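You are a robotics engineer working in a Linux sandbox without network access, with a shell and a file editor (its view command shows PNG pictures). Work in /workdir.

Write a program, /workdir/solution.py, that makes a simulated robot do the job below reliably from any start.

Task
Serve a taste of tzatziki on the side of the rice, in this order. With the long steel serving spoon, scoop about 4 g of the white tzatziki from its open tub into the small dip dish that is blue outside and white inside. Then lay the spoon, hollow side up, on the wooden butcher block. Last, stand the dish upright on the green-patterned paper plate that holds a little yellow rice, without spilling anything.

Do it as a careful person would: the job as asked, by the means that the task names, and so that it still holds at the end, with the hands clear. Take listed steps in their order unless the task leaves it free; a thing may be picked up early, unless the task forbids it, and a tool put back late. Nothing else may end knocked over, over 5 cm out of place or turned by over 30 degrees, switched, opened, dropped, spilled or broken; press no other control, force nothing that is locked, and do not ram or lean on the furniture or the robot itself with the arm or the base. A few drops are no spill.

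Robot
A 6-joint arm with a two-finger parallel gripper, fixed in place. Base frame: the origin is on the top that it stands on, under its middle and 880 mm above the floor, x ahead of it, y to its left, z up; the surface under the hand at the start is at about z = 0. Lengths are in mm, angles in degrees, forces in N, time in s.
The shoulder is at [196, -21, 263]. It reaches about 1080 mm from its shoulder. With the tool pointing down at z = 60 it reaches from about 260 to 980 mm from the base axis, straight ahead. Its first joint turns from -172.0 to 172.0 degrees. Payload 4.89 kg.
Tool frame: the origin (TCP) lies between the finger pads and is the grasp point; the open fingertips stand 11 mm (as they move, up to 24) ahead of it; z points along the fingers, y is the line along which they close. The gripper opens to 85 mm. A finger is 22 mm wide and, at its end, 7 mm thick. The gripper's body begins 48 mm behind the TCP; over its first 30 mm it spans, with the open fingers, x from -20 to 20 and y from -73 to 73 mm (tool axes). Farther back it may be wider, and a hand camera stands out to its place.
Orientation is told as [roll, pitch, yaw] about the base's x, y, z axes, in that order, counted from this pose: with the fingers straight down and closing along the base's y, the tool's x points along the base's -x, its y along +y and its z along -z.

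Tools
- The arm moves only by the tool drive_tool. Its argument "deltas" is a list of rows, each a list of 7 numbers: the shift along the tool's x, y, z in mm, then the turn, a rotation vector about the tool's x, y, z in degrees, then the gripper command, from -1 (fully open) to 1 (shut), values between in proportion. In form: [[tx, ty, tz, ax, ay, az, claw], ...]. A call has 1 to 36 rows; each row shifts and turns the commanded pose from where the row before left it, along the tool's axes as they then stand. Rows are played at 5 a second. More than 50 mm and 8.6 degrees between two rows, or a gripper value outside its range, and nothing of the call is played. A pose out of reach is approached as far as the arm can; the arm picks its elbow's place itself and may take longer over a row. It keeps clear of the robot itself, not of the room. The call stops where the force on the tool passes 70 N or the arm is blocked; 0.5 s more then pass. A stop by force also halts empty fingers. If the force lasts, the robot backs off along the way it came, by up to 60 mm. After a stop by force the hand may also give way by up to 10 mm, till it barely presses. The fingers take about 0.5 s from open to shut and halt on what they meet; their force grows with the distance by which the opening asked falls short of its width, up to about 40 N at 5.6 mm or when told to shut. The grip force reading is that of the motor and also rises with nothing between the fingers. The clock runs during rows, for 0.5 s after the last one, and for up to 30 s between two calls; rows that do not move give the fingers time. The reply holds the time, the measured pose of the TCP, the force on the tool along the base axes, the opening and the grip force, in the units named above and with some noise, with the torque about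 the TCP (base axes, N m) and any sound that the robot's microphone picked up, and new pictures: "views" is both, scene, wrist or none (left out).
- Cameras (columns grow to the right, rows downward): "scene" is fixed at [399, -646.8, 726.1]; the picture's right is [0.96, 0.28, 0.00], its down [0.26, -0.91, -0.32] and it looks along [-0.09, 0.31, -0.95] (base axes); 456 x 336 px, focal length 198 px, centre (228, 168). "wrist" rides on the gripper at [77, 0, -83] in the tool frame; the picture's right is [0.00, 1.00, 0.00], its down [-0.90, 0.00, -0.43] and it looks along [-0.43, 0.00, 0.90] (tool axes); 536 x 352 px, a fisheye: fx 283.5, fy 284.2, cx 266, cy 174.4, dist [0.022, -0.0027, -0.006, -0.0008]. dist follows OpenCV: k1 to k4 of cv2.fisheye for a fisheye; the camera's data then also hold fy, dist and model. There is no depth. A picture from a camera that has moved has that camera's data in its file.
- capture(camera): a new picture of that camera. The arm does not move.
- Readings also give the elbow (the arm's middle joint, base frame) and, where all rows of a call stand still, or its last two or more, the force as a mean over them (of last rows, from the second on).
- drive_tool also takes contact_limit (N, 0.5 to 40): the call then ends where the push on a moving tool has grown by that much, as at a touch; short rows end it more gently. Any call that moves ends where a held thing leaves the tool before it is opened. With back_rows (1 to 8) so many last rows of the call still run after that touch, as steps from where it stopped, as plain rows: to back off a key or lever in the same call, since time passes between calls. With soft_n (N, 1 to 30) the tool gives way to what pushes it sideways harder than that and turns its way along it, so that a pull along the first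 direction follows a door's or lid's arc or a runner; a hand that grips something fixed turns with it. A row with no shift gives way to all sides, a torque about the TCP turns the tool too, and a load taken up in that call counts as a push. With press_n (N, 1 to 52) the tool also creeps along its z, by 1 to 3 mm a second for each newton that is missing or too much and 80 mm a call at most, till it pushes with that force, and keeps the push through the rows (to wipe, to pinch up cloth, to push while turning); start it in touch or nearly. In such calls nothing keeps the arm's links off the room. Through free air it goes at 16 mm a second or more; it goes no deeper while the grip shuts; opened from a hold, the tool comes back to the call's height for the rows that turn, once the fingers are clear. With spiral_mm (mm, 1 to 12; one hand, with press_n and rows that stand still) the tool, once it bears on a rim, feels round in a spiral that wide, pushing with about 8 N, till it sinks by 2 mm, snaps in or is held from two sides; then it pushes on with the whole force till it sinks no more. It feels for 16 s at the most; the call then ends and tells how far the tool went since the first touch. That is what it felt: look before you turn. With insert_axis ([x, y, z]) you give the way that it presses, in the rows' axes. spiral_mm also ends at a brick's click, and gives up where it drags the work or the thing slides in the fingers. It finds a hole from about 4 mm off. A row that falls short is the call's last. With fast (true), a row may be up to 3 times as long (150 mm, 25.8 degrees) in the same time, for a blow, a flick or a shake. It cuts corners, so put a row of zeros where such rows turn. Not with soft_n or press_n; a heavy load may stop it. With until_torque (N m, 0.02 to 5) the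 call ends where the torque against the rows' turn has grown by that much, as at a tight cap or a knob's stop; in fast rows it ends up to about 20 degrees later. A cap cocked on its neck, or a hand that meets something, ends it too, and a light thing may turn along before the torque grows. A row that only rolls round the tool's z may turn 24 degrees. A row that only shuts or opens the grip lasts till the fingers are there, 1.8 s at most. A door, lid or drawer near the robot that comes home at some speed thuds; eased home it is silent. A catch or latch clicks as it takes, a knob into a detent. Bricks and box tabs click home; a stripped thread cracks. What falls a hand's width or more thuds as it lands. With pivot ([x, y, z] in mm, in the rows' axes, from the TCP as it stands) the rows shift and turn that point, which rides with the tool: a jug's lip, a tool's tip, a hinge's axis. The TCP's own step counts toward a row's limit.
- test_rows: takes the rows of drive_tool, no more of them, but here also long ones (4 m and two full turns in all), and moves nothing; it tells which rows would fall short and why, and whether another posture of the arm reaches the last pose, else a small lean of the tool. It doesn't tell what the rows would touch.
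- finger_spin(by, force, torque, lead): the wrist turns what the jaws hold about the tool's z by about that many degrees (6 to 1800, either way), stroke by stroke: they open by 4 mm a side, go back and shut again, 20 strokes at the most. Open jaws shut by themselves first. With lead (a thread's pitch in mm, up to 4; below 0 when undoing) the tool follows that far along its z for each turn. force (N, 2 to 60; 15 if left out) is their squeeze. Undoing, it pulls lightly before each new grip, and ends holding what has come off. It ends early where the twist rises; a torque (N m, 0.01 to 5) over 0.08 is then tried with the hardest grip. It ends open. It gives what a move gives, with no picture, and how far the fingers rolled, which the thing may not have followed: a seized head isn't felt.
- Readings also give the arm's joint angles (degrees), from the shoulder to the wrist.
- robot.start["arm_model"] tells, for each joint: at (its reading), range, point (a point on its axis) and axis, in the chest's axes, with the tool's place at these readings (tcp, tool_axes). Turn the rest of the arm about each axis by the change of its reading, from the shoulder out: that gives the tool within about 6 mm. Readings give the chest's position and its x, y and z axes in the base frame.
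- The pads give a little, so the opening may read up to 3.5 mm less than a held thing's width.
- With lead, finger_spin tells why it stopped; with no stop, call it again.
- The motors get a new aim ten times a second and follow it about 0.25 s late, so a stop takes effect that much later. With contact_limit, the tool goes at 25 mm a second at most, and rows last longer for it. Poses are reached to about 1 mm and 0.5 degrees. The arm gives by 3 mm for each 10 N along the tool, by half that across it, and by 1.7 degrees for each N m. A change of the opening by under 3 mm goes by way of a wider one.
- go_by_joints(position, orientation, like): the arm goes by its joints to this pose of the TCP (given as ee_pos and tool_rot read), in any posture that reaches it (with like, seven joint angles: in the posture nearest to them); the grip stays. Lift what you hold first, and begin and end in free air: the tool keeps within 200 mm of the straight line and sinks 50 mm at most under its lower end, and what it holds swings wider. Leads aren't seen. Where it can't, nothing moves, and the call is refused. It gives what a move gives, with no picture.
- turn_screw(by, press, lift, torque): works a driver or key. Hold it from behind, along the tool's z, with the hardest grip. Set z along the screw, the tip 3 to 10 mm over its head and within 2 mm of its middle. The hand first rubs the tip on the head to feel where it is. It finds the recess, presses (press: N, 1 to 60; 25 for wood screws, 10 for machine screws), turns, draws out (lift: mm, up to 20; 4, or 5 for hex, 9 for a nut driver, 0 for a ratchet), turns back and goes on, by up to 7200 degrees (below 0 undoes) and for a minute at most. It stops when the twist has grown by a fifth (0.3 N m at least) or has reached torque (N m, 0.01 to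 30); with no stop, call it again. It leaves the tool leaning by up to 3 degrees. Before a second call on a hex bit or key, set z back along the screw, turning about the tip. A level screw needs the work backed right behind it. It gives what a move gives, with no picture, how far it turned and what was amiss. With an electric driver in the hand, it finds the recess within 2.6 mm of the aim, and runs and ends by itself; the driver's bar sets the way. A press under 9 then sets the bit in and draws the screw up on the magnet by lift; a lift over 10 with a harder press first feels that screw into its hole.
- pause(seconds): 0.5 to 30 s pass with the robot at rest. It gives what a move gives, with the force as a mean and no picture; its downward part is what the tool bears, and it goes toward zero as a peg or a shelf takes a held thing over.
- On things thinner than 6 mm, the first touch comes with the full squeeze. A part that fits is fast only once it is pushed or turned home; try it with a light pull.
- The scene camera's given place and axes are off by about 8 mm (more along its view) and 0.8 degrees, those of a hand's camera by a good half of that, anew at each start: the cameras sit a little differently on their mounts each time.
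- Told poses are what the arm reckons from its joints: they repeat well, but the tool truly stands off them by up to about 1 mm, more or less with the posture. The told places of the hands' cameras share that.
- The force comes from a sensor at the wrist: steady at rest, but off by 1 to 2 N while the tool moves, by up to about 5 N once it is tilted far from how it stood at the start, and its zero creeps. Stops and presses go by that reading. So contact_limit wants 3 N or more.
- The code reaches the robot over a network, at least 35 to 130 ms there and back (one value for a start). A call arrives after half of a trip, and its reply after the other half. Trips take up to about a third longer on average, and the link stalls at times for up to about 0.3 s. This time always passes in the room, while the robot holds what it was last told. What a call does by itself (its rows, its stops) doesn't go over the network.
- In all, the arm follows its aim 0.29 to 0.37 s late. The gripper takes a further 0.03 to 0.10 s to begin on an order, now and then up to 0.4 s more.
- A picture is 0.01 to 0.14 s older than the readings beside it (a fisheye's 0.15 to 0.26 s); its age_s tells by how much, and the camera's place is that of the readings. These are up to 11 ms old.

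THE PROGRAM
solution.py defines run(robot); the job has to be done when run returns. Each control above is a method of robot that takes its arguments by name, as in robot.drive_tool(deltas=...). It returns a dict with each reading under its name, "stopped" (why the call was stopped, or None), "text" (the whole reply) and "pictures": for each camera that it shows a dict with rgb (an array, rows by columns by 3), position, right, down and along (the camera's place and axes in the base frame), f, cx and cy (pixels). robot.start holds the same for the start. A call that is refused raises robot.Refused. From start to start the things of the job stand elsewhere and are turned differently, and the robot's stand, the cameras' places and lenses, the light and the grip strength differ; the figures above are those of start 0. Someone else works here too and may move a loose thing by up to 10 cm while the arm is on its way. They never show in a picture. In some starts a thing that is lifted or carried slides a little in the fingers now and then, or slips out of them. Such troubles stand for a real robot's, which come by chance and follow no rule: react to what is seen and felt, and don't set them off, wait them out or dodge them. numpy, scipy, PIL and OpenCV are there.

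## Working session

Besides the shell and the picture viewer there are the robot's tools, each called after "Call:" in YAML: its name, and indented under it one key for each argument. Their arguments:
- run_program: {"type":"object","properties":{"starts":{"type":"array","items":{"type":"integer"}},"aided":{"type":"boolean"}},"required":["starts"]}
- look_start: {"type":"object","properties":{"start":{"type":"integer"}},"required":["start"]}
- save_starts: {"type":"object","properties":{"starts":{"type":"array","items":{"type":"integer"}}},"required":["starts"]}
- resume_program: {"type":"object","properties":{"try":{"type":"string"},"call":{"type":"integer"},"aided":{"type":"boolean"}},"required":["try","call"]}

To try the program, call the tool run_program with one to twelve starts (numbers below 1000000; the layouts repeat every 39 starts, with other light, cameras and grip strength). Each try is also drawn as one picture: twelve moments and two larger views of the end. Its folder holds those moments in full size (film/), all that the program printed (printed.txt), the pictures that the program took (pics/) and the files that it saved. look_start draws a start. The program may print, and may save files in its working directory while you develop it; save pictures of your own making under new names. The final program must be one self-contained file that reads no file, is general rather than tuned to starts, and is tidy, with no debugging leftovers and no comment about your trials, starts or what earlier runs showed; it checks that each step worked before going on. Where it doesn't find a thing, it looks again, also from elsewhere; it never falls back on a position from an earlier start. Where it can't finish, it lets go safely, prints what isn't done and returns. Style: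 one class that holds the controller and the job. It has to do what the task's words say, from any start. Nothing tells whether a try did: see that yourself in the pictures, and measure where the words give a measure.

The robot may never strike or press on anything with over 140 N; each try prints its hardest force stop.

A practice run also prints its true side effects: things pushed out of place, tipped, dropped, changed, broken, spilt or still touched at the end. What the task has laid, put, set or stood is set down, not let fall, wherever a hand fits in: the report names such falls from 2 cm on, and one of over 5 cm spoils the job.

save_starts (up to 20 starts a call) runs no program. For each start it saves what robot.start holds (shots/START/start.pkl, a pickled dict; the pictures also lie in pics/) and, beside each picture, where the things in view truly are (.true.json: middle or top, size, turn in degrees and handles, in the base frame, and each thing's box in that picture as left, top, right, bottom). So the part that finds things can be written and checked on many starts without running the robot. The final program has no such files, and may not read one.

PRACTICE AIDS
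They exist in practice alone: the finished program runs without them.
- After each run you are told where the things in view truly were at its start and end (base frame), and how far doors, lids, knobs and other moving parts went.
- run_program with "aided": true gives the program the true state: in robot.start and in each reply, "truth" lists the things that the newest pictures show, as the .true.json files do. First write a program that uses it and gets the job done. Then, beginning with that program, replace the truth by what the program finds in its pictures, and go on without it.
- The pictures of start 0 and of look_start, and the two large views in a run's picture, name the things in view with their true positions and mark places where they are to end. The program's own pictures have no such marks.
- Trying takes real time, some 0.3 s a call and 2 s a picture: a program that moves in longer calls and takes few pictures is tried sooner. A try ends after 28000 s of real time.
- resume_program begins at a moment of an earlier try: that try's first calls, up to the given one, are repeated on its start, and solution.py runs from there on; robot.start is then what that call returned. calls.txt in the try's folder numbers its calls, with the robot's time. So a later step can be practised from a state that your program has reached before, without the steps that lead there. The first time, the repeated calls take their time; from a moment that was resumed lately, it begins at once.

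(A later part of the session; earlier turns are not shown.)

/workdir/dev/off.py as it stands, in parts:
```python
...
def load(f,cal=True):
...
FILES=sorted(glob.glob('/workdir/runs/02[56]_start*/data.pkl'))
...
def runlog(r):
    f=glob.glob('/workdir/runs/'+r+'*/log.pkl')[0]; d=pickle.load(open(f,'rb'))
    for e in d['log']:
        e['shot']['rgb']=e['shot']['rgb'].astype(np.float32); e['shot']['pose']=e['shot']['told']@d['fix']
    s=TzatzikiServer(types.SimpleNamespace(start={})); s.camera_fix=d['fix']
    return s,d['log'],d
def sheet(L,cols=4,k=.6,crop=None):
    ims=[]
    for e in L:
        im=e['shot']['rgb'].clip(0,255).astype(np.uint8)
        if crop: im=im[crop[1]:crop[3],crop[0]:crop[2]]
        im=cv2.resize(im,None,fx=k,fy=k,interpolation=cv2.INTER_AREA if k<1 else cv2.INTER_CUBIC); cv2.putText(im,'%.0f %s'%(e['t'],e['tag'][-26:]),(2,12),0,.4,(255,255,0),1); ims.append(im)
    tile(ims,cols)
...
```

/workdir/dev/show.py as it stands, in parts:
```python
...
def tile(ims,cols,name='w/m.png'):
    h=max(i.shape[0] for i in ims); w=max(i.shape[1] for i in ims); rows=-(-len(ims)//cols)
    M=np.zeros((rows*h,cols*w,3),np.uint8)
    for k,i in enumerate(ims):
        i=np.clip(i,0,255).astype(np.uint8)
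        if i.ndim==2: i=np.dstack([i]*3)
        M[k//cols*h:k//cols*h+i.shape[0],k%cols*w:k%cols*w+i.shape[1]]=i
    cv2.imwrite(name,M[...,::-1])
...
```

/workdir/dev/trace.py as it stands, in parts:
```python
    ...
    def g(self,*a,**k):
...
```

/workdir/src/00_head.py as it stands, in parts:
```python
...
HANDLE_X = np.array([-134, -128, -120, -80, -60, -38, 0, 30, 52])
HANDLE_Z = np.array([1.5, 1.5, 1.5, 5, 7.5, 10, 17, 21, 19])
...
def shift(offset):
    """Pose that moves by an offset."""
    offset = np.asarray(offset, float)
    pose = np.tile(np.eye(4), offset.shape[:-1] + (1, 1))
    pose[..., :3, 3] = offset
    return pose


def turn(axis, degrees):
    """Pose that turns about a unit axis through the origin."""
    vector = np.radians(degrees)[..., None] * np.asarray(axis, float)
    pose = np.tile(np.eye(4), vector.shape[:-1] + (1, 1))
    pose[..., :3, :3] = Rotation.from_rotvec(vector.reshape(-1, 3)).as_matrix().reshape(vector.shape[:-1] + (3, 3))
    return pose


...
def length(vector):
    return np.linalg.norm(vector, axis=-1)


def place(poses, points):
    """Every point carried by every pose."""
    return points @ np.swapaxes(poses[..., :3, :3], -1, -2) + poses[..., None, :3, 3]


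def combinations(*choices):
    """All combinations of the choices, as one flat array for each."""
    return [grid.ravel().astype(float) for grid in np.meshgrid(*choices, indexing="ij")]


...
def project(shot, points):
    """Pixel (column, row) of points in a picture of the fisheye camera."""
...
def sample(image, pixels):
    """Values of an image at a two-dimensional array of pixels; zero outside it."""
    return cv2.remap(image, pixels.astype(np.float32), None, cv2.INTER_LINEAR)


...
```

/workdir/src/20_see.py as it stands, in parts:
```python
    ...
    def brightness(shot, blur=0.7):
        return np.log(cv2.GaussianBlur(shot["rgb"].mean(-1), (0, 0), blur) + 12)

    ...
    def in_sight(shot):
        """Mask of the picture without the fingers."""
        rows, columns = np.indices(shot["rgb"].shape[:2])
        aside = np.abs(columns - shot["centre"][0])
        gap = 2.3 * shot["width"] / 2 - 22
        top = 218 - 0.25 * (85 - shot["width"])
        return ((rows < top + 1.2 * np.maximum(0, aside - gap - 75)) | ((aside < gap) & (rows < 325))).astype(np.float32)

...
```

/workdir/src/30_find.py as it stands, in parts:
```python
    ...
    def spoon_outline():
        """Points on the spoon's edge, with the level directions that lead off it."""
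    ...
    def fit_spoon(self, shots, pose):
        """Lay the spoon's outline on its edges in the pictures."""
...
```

View /workdir/w/m.png

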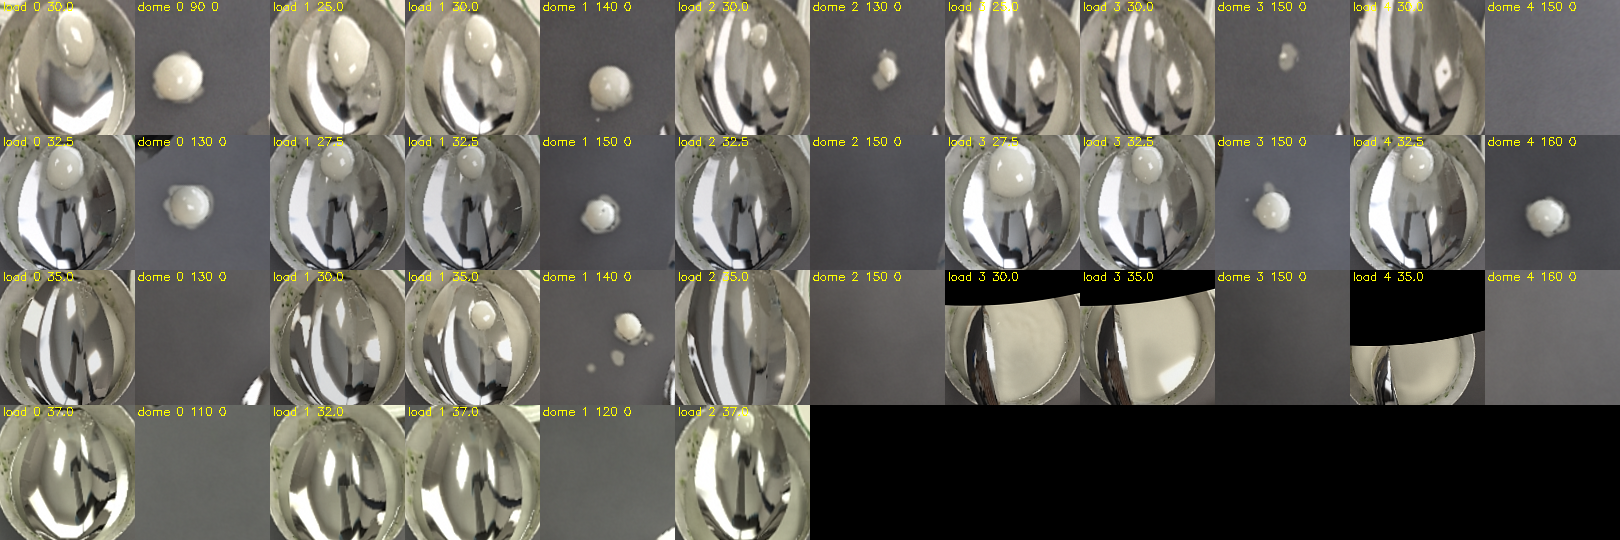

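```bash
cd /workdir; cat > /tmp/a.py <<'E'
exec(open('dev/off.py').read())
A=[]
for r in('031_start119','031_start2','031_start80'):
    s,L,d=runlog(r); H=[e for e in L if e['held']][:14]; A+=H+[H[-1]]*(14-len(H))
for e in A: e['tag']=e['tag'][:6]
sheet(A,14,.85,(200,0,335,352))
E
python /tmp/a.py; tail -5 runs/031_start119/calls.txt
```

```text
103 180.8 s drive_tool
104 180.9 s capture
105 185.4 s drive_tool
106 190.0 s pause
107 191.7 s drive_tool
```

View /workdir/w/m.png

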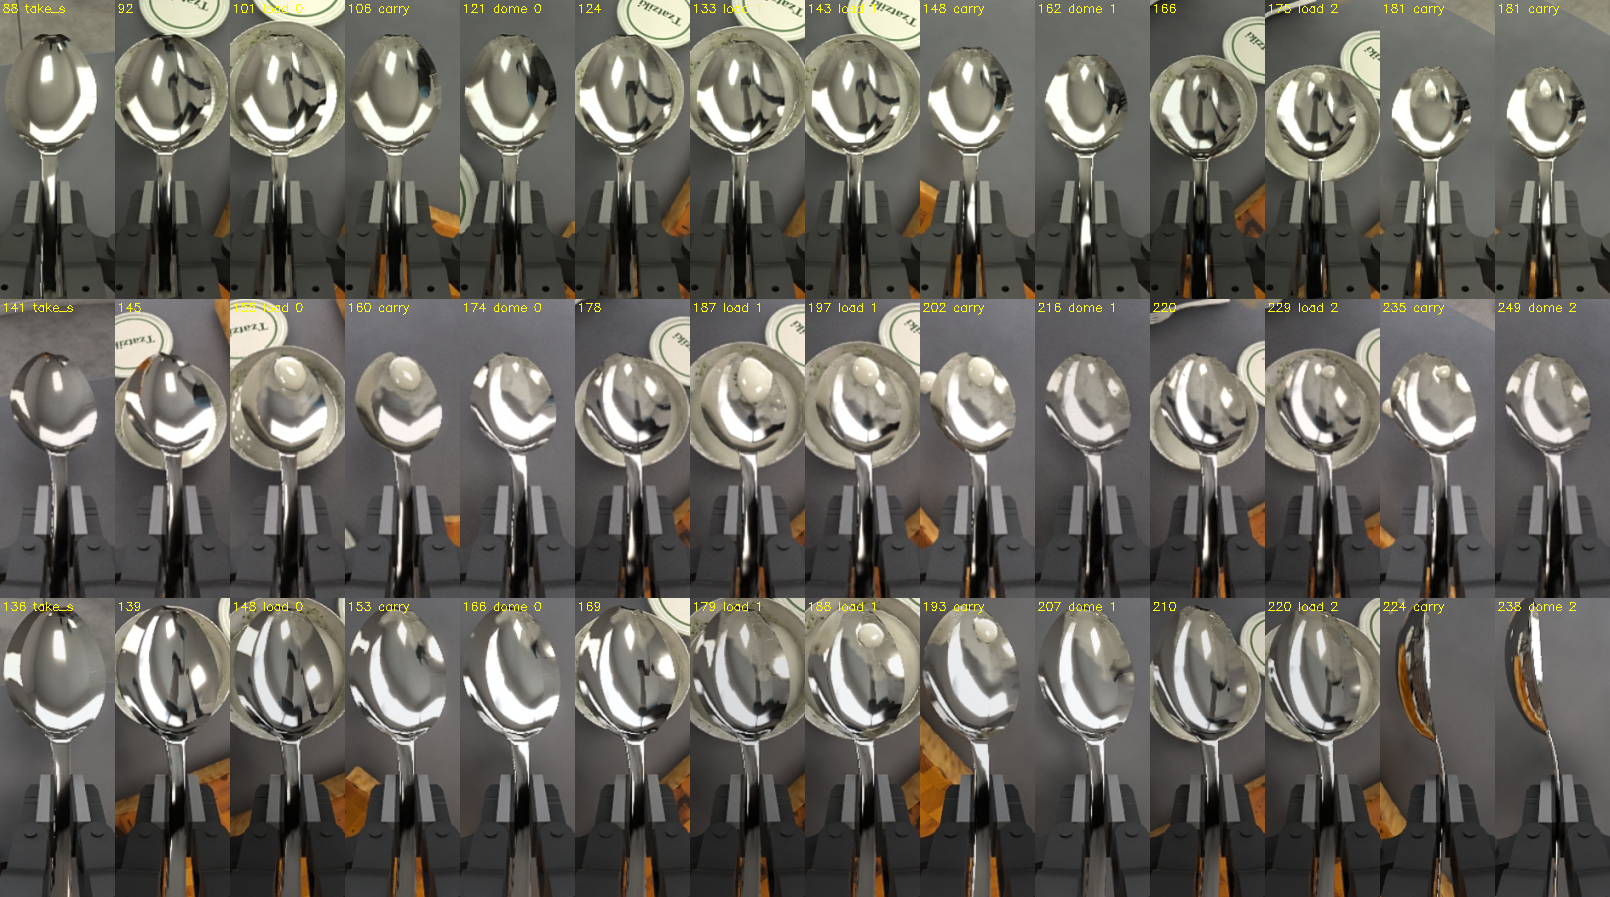

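```bash
cd /workdir; cat > /tmp/a.py <<'E'
exec(open('dev/off.py').read())
A=[];B=[]
for r in('031_start119','031_start2','031_start80','031_start41','028_start2','028_start39','028_start42','030'):
    s,L,d=runlog(r); k=[i for i,e in enumerate(L) if e['tag']=='take_spoon/take' and L[i+1]['held']][-1]; e=L[k]; A.append(e)
    p,sc=s.fit_spoon([e['shot']],e['spoon']); g=np.linalg.inv(p)@e['tool']
    im=s.brightness(e['shot'])[215:300]; best=[]
    for u in np.arange(250,282,.25):
        off=np.arange(35,110.); M=lambda sg: sample(im,np.dstack(np.broadcast_arrays(u+sg*off[None],np.arange(85.)[:,None])))
        a,b=np.abs(np.diff(M(1),axis=1)),np.abs(np.diff(M(-1),axis=1)); best.append(((a*b).sum(),u))
    print(r,'lateral',g[1,3].round(2),'tcp px',project(e['shot'],place(e['tool'],np.array([[0,0,8.]]))[0]),'sym',max(best)[1],'handle px',project(e['shot'],place(p,np.array([[g[0,3]+8,0,np.interp(g[0,3]+8,HANDLE_X,HANDLE_Z)]]))[0]))
    B+=[e for e in L if e['tag'][:4] in('load','scoo','pour','carr') and e['tag']!='pour/locate' and r[-3:] not in('119','t80')][:7]
for e in A: e['tag']=''
sheet(A,8,1.1,(180,130,352,330)); import shutil; shutil.copy('w/m.png','w/m2.png')
ims=[]
for e in B:
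    c=project(e['shot'],place(e['tool']@np.linalg.inv(e['grasp']),np.array([[110,0,15.]]))[0]).astype(int); im=np.pad(e['shot']['rgb'],((60,60),(0,0),(0,0)))[c[1]+15:c[1]+110,c[0]-50:c[0]+50]
    ims.append(cv2.resize(im,None,fx=1.7,fy=1.7,interpolation=cv2.INTER_CUBIC))
tile(ims,9); a,b=cv2.imread('w/m.png'),cv2.imread('w/m2.png'); tile([b[...,::-1]],1,'w/m2.png'); w=min(a.shape[1],b.shape[1]); cv2.imwrite('w/m.png',np.vstack([b[:,:w],a[:,:w]]))
E
python /tmp/a.py
```

```text
031_start119 lateral -1.58 tcp px [257.77 248.62] sym 257.0 handle px [254.55 240.16]
031_start2 lateral 0.56 tcp px [269.37 256.96] sym 270.0 handle px [269.96 254.  ]
031_start80 lateral -5.24 tcp px [269.48 247.67] sym 273.25 handle px [257.29 237.54]
031_start41 lateral 2.14 tcp px [273.75 243.14] sym 276.0 handle px [278.48 233.65]
028_start2 lateral 0.98 tcp px [267.9  255.63] sym 270.0 handle px [269.89 251.43]
028_start39 lateral -0.5 tcp px [270.55 244.78] sym 270.0 handle px [268.89 240.92]
028_start42 lateral 1.25 tcp px [273.93 245.75] sym 275.0 handle px [275.84 242.84]
030 lateral 1.27 tcp px [273.17 245.19] sym 275.0 handle px [275.69 243.42]
```

View /workdir/w/m.png

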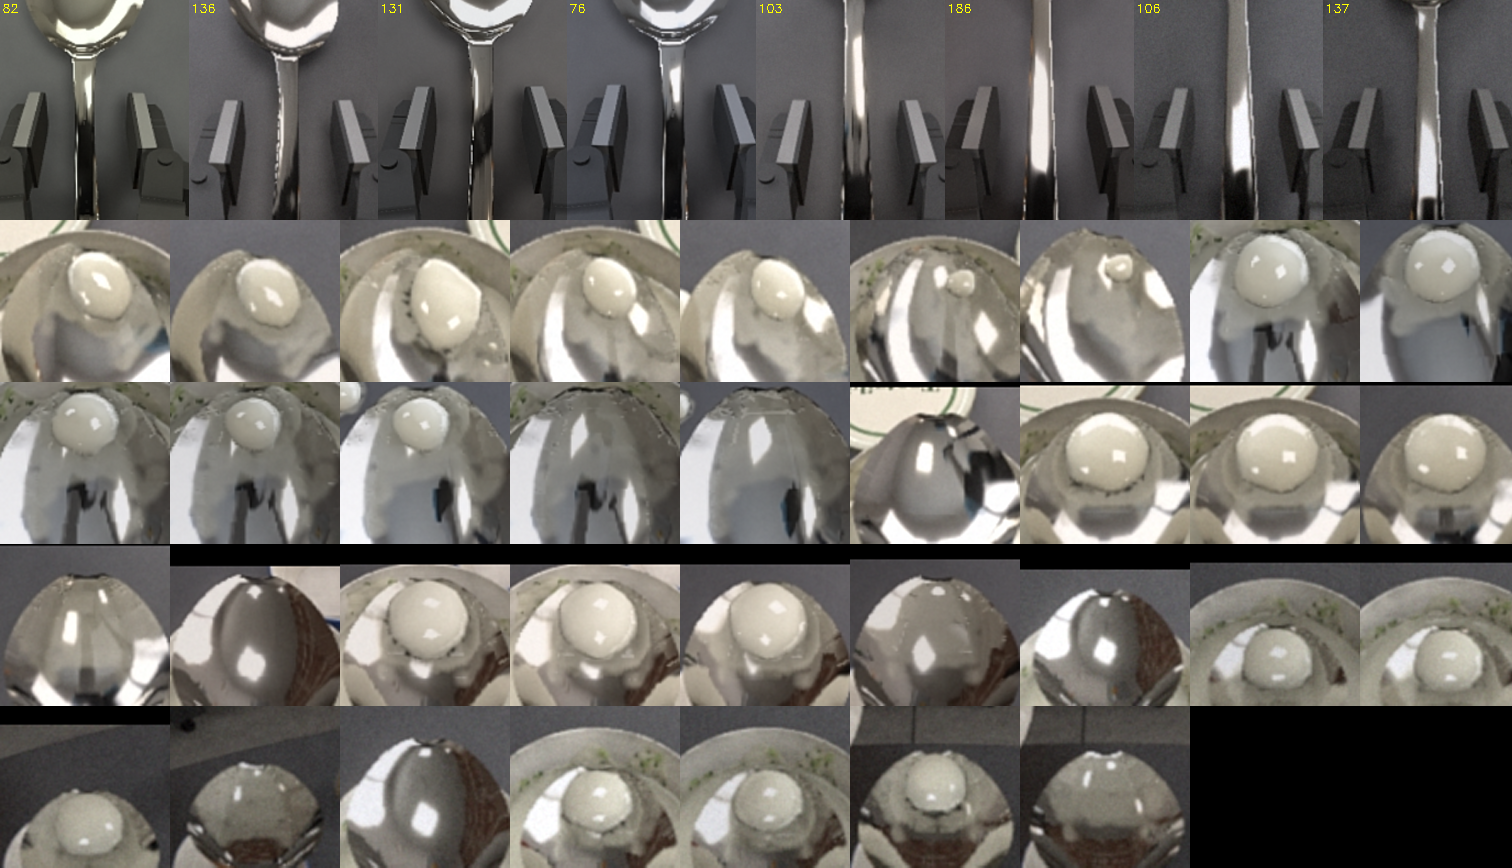

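```bash
cd /workdir; for k in 2 80; do head -18 runs/031_start$k/trace.txt | tail -16| cut -c1-110; done; cat > /tmp/a.py <<'E'
exec(open('dev/off.py').read())
A=[]
for r in('031_start2','031_start80'):
    s,L,d=runlog(r); H=[e for e in L if 'take_spoon' in e['tag'] and e['t']>74]; A+=H[-12:]
for e in A: e['tag']=e['tag'][-6:]
sheet(A,6,.9,(120,0,410,330))
E
python /tmp/a.py
```

```text
64.3  locate_spoon () ->  (<582 219 0|82>,0.45) w 85.2 
73.7   spoon_stays () -> True (0.53,0.59) w 36.0 
78.1   spoon_stays () -> False (0.13,11.69) w 36.0 
80.9 take !! RuntimeError('the spoon is not where it was seen')
80.9 take_spoon !! RuntimeError('the spoon is not where it was seen')
105.4   look_again (0) -> (,,,)  w 85.2 
117.4  locate_spoon () ->  (<631 202 0|76>,0.42) w 85.2 
129.3   spoon_stays () -> True (0.47,0.49) w 36.3 
133.5   spoon_stays () -> True (0.51,1.22) w 36.3 
135.6   spoon_stays () -> True (0.53,1.93) w 36.3 
139.1  take (spoon,36) -> <634 210 26|76>  w 9.3 
140.8  refit_grasp () ->  ([0.5, 0.1, 1.3],0.50) w 9.3 
140.8 take_spoon () ->   w 9.3 
145.2 refit_grasp () ->  ([0.0, 0.6, 0.3],0.53) w 9.3 
145.2 track (tub) -> 0.25 0.48 w 9.3 
154.9 refit_grasp () ->  ([0.2, -1.8, -0.3],0.50) w 9.3 
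57.4  locate_spoon () ->  (<583 220 0|83>,0.42) w 85.1 
70.9   spoon_stays () -> True (0.52,0.69) w 35.6 
75.3   spoon_stays () -> False (0.16,15.14) w 35.6 
78.0 take !! RuntimeError('the spoon is not where it was seen')
78.0 take_spoon !! RuntimeError('the spoon is not where it was seen')
102.1   look_again (0) -> (,,,)  w 84.8 
114.1  locate_spoon () ->  (<546 258 0|89>,0.41) w 84.8 
124.5   spoon_stays () -> True (0.46,1.04) w 36.0 
128.8   spoon_stays () -> True (0.49,3.38) w 36.0 
130.8   spoon_stays () -> True (0.51,3.81) w 36.0 
134.0  take (spoon,36) -> <546 274 28|89>  w 8.8 
135.6  refit_grasp () ->  ([3.0, 1.8, 2.0],0.52) w 8.8 
135.6 take_spoon () ->   w 8.8 
139.3 refit_grasp () ->  ([1.2, 0.9, 0.3],0.55) w 8.8 
139.3 track (tub) -> 1.07 0.40 w 8.8 
148.3 refit_grasp () ->  ([-2.2, -1.5, -1.0],0.60) w 8.8 
```

View /workdir/w/m.png

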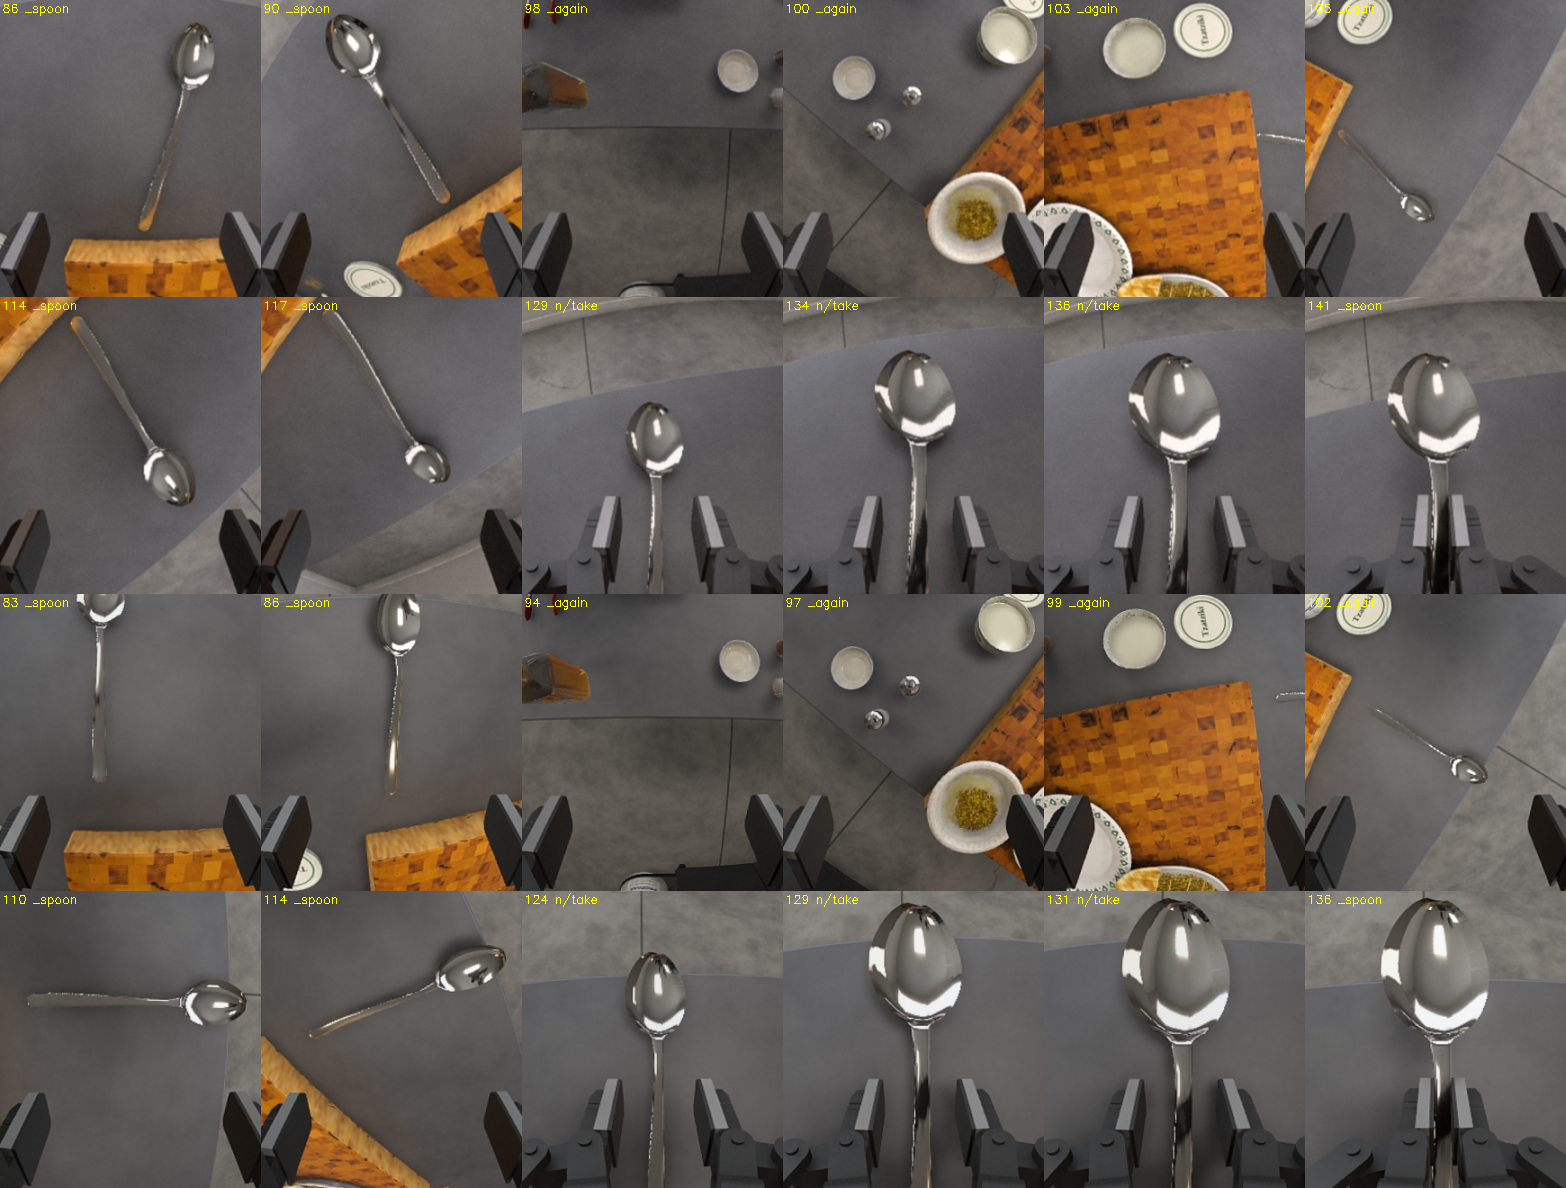

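```bash
cd /workdir; cat > /tmp/a.py <<'E'
exec(open('dev/off.py').read())
G=[]
for f in FILES:
    s,d=load(f); tr=d['spoon_true']; G.append([d['spoon'],shift([*tr['centre'][:2],0])@turn(Z,tr['yaw'])])
for r in('031_start119','031_start41','028_start2','028_start39','028_start42','028_start43','031_start2','031_start80'):
    s,L,d=runlog(r); k=[i for i,e in enumerate(L) if e['tag']=='take_spoon/take'][0]; n=1 if r[-3:] in('rt2','t80','t43') and r!='028_start2' else 3
    G.append([[e['shot'] for e in L[k-2:k+n]],L[k]['spoon']])
for g in G:
    for x in g[0]: x['B']=s.brightness(x); x['S']=s.in_sight(x)
s.brightness=lambda x:x['B']; s.in_sight=lambda x:x['S']
P,N=s.spoon_outline(); P=P.copy(); s.spoon_outline=lambda:(P,N)
dr,dz=combinations(np.arange(-5,5.1,.25),np.arange(-7,7.1,.5)); P0=P.copy()
for it in range(3):
    tot=0
    for sh,T in G:
        for x in sh:
            Q=P0[:,None]+N[:,None]*dr[None,:,None]+Z*dz[None,:,None]; Q=Q@T[:3,:3].T+T[:3,3]; n=(N@T[:3,:3].T)[:,None]
            a,b=project(x,Q-.7*n),project(x,Q+.7*n); st=np.abs(sample(x['B'],a)-sample(x['B'],b)); tot=tot+sample(x['S'],b)*st/(st+.15)
    tot=tot.reshape(len(P),41,29); nb=65
    tot[:nb]=ndimage.gaussian_filter((tot[:nb]+tot[:nb][::-1])/2,(.8,.7,.7)); h=(len(P)-nb)//2; m=ndimage.gaussian_filter((tot[nb:nb+h]+tot[nb+h:])/2,(.8,.7,.7)); tot[nb:nb+h]=m; tot[nb+h:]=m
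    k=tot.reshape(len(P),-1).argmax(1); P[:]=P0+N*dr[k,None]+Z*dz[k,None]
    sc=[]
    for g in G: T,e=s.fit_spoon(g[0],g[1]); sc.append((round(e,2),round(length(T[:3,3]-g[1][:3,3]),1))); g[1]=T
    print(str(sc).replace('np.float64','').replace('(','').replace(')',''))
print(P[32:65:2].round(1).tolist()); print(P[nb+h::2].round(1).tolist())
ims=[]
for sh,T in G[-8:]:
    x=sh[-1]; im=cv2.resize(x['rgb'],None,fx=2.5,fy=2.5).clip(0,255).astype(np.uint8)
    for p in project(x,place(T,P)): cv2.circle(im,tuple(((p+.5)*2.5).astype(int)),1,(255,0,0),-1)
    ims.append(im[:480,480:860])
tile(ims,4)
E
python /tmp/a.py
```

```text
[np.float320.56, 1.5, np.float320.5, 0.7, np.float320.51, 0.9, np.float320.51, 1.3, np.float320.54, 2.4, np.float320.48, 1.0, np.float320.49, 1.5, np.float320.51, 2.1, np.float320.53, 1.5, np.float320.45, 0.9, np.float320.51, 1.9, np.float320.55, 2.8, np.float320.57, 2.5, np.float320.52, 2.9, np.float320.61, 0.5, np.float320.58, 0.5, np.float320.54, 0.7, np.float320.58, 0.7, np.float320.59, 1.1, np.float320.49, 2.8, np.float320.53, 0.5, np.float320.53, 0.5]
[np.float320.58, 0.0, np.float320.51, 1.5, np.float320.51, 0.0, np.float320.53, 0.7, np.float320.55, 0.0, np.float320.48, 0.0, np.float320.5, 0.0, np.float320.53, 0.0, np.float320.54, 0.5, np.float320.46, 0.5, np.float320.53, 0.5, np.float320.57, 0.0, np.float320.58, 0.9, np.float320.54, 0.5, np.float320.61, 0.0, np.float320.59, 0.0, np.float320.55, 0.0, np.float320.59, 0.0, np.float320.61, 0.0, np.float320.52, 0.5, np.float320.53, 0.0, np.float320.55, 0.5]
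[np.float320.58, 0.0, np.float320.51, 0.5, np.float320.51, 0.0, np.float320.53, 0.9, np.float320.55, 0.0, np.float320.48, 0.0, np.float320.49, 0.0, np.float320.53, 0.0, np.float320.54, 0.5, np.float320.47, 0.0, np.float320.53, 0.0, np.float320.57, 0.0, np.float320.58, 0.0, np.float320.55, 0.0, np.float320.6, 0.0, np.float320.59, 0.0, np.float320.55, 0.0, np.float320.59, 0.0, np.float320.61, 0.0, np.float320.53, 0.0, np.float320.53, 0.0, np.float320.55, 0.0]
[[133.2, 0.0, 19.5], [132.7, 4.8, 20.5], [131.1, 9.5, 20.0], [127.2, 13.1, 21.5], [123.6, 17.2, 19.5], [118.6, 20.3, 19.5], [113.1, 23.1, 19.5], [107.0, 25.6, 19.0], [100.5, 27.6, 18.0], [93.5, 28.5, 18.0], [86.4, 28.6, 17.0], [79.5, 27.3, 17.5], [75.1, 20.0, 14.5], [70.0, 17.5, 14.0], [65.7, 14.5, 14.5], [62.3, 11.1, 15.0], [59.9, 7.5, 14.5]]
[[-122.0, 8.6, 0.0], [-110.0, 8.4, 0.4], [-98.0, 8.3, 1.4], [-86.0, 8.0, 2.5], [-74.0, 7.8, 3.8], [-62.0, 7.3, 6.2], [-50.0, 6.9, 8.1], [-38.0, 6.2, 10.0], [-26.0, 5.6, 11.7], [-14.0, 4.9, 13.9], [-2.0, 4.6, 16.1], [10.0, 4.4, 17.8], [22.0, 4.0, 19.4], [34.0, 4.1, 20.6]]
```

View /workdir/w/m.png

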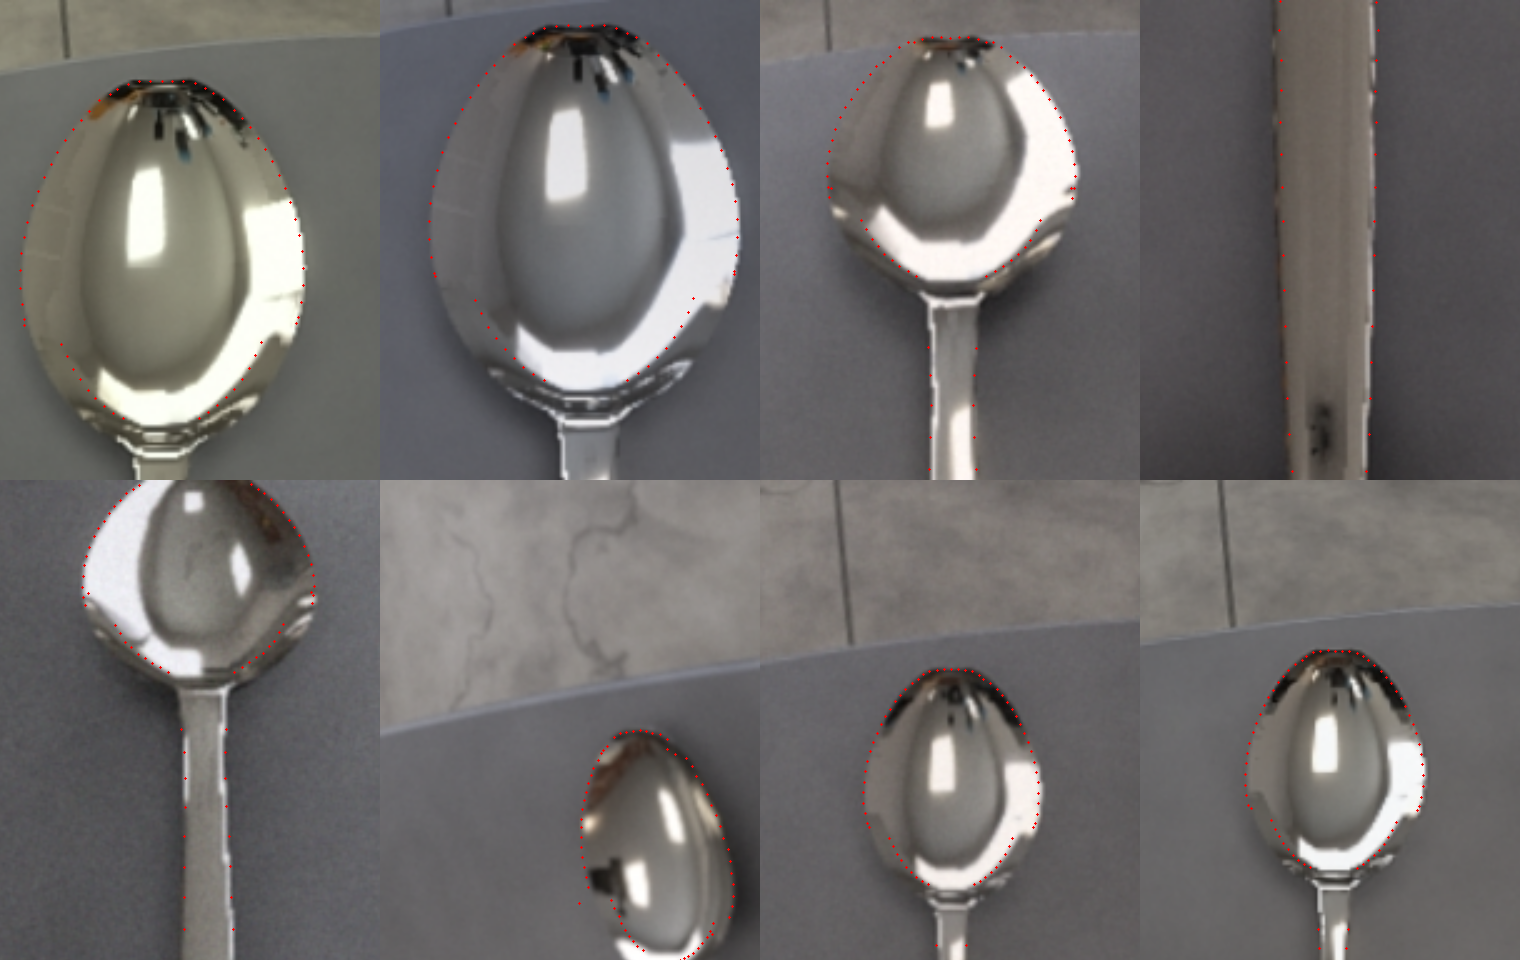

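```bash
cd /workdir; sed -i 's/    k=tot.reshape(len(P),-1).argmax(1);/    tot[:nb,:14]=0; k=tot.reshape(len(P),-1).argmax(1);/; s/^    print(str(sc).*/    print(np.mean(sc,0))/' /tmp/a.py; python /tmp/a.py; python - <<'E'
import cv2; a=cv2.imread('/workdir/w/m.png'); cv2.imwrite('/workdir/w/m.png',a[:480,:1140])
E
```

```text
[0.51 1.45]
[0.53 0.54]
[0.53 0.27]
[[132.5, 0.0, 19.5], [132.4, 4.7, 20.0], [130.2, 9.1, 20.5], [127.4, 13.3, 20.0], [123.6, 17.2, 19.0], [118.8, 20.5, 18.5], [113.2, 23.3, 18.5], [107.0, 25.3, 19.0], [100.5, 27.6, 18.0], [93.5, 28.8, 17.0], [86.4, 28.6, 17.0], [79.5, 27.5, 17.0], [73.3, 24.7, 24.5], [68.2, 20.5, 21.5], [63.4, 17.2, 21.0], [59.6, 13.3, 20.5], [56.8, 9.1, 20.0]]
[[-122.0, 8.6, 0.5], [-110.0, 8.4, 0.9], [-98.0, 8.3, 1.4], [-86.0, 8.0, 2.5], [-74.0, 7.8, 4.2], [-62.0, 7.3, 6.2], [-50.0, 6.9, 8.1], [-38.0, 6.2, 10.0], [-26.0, 5.6, 12.2], [-14.0, 4.9, 13.9], [-2.0, 4.6, 16.1], [10.0, 4.4, 17.8], [22.0, 4.0, 19.4], [34.0, 4.3, 20.6]]
```

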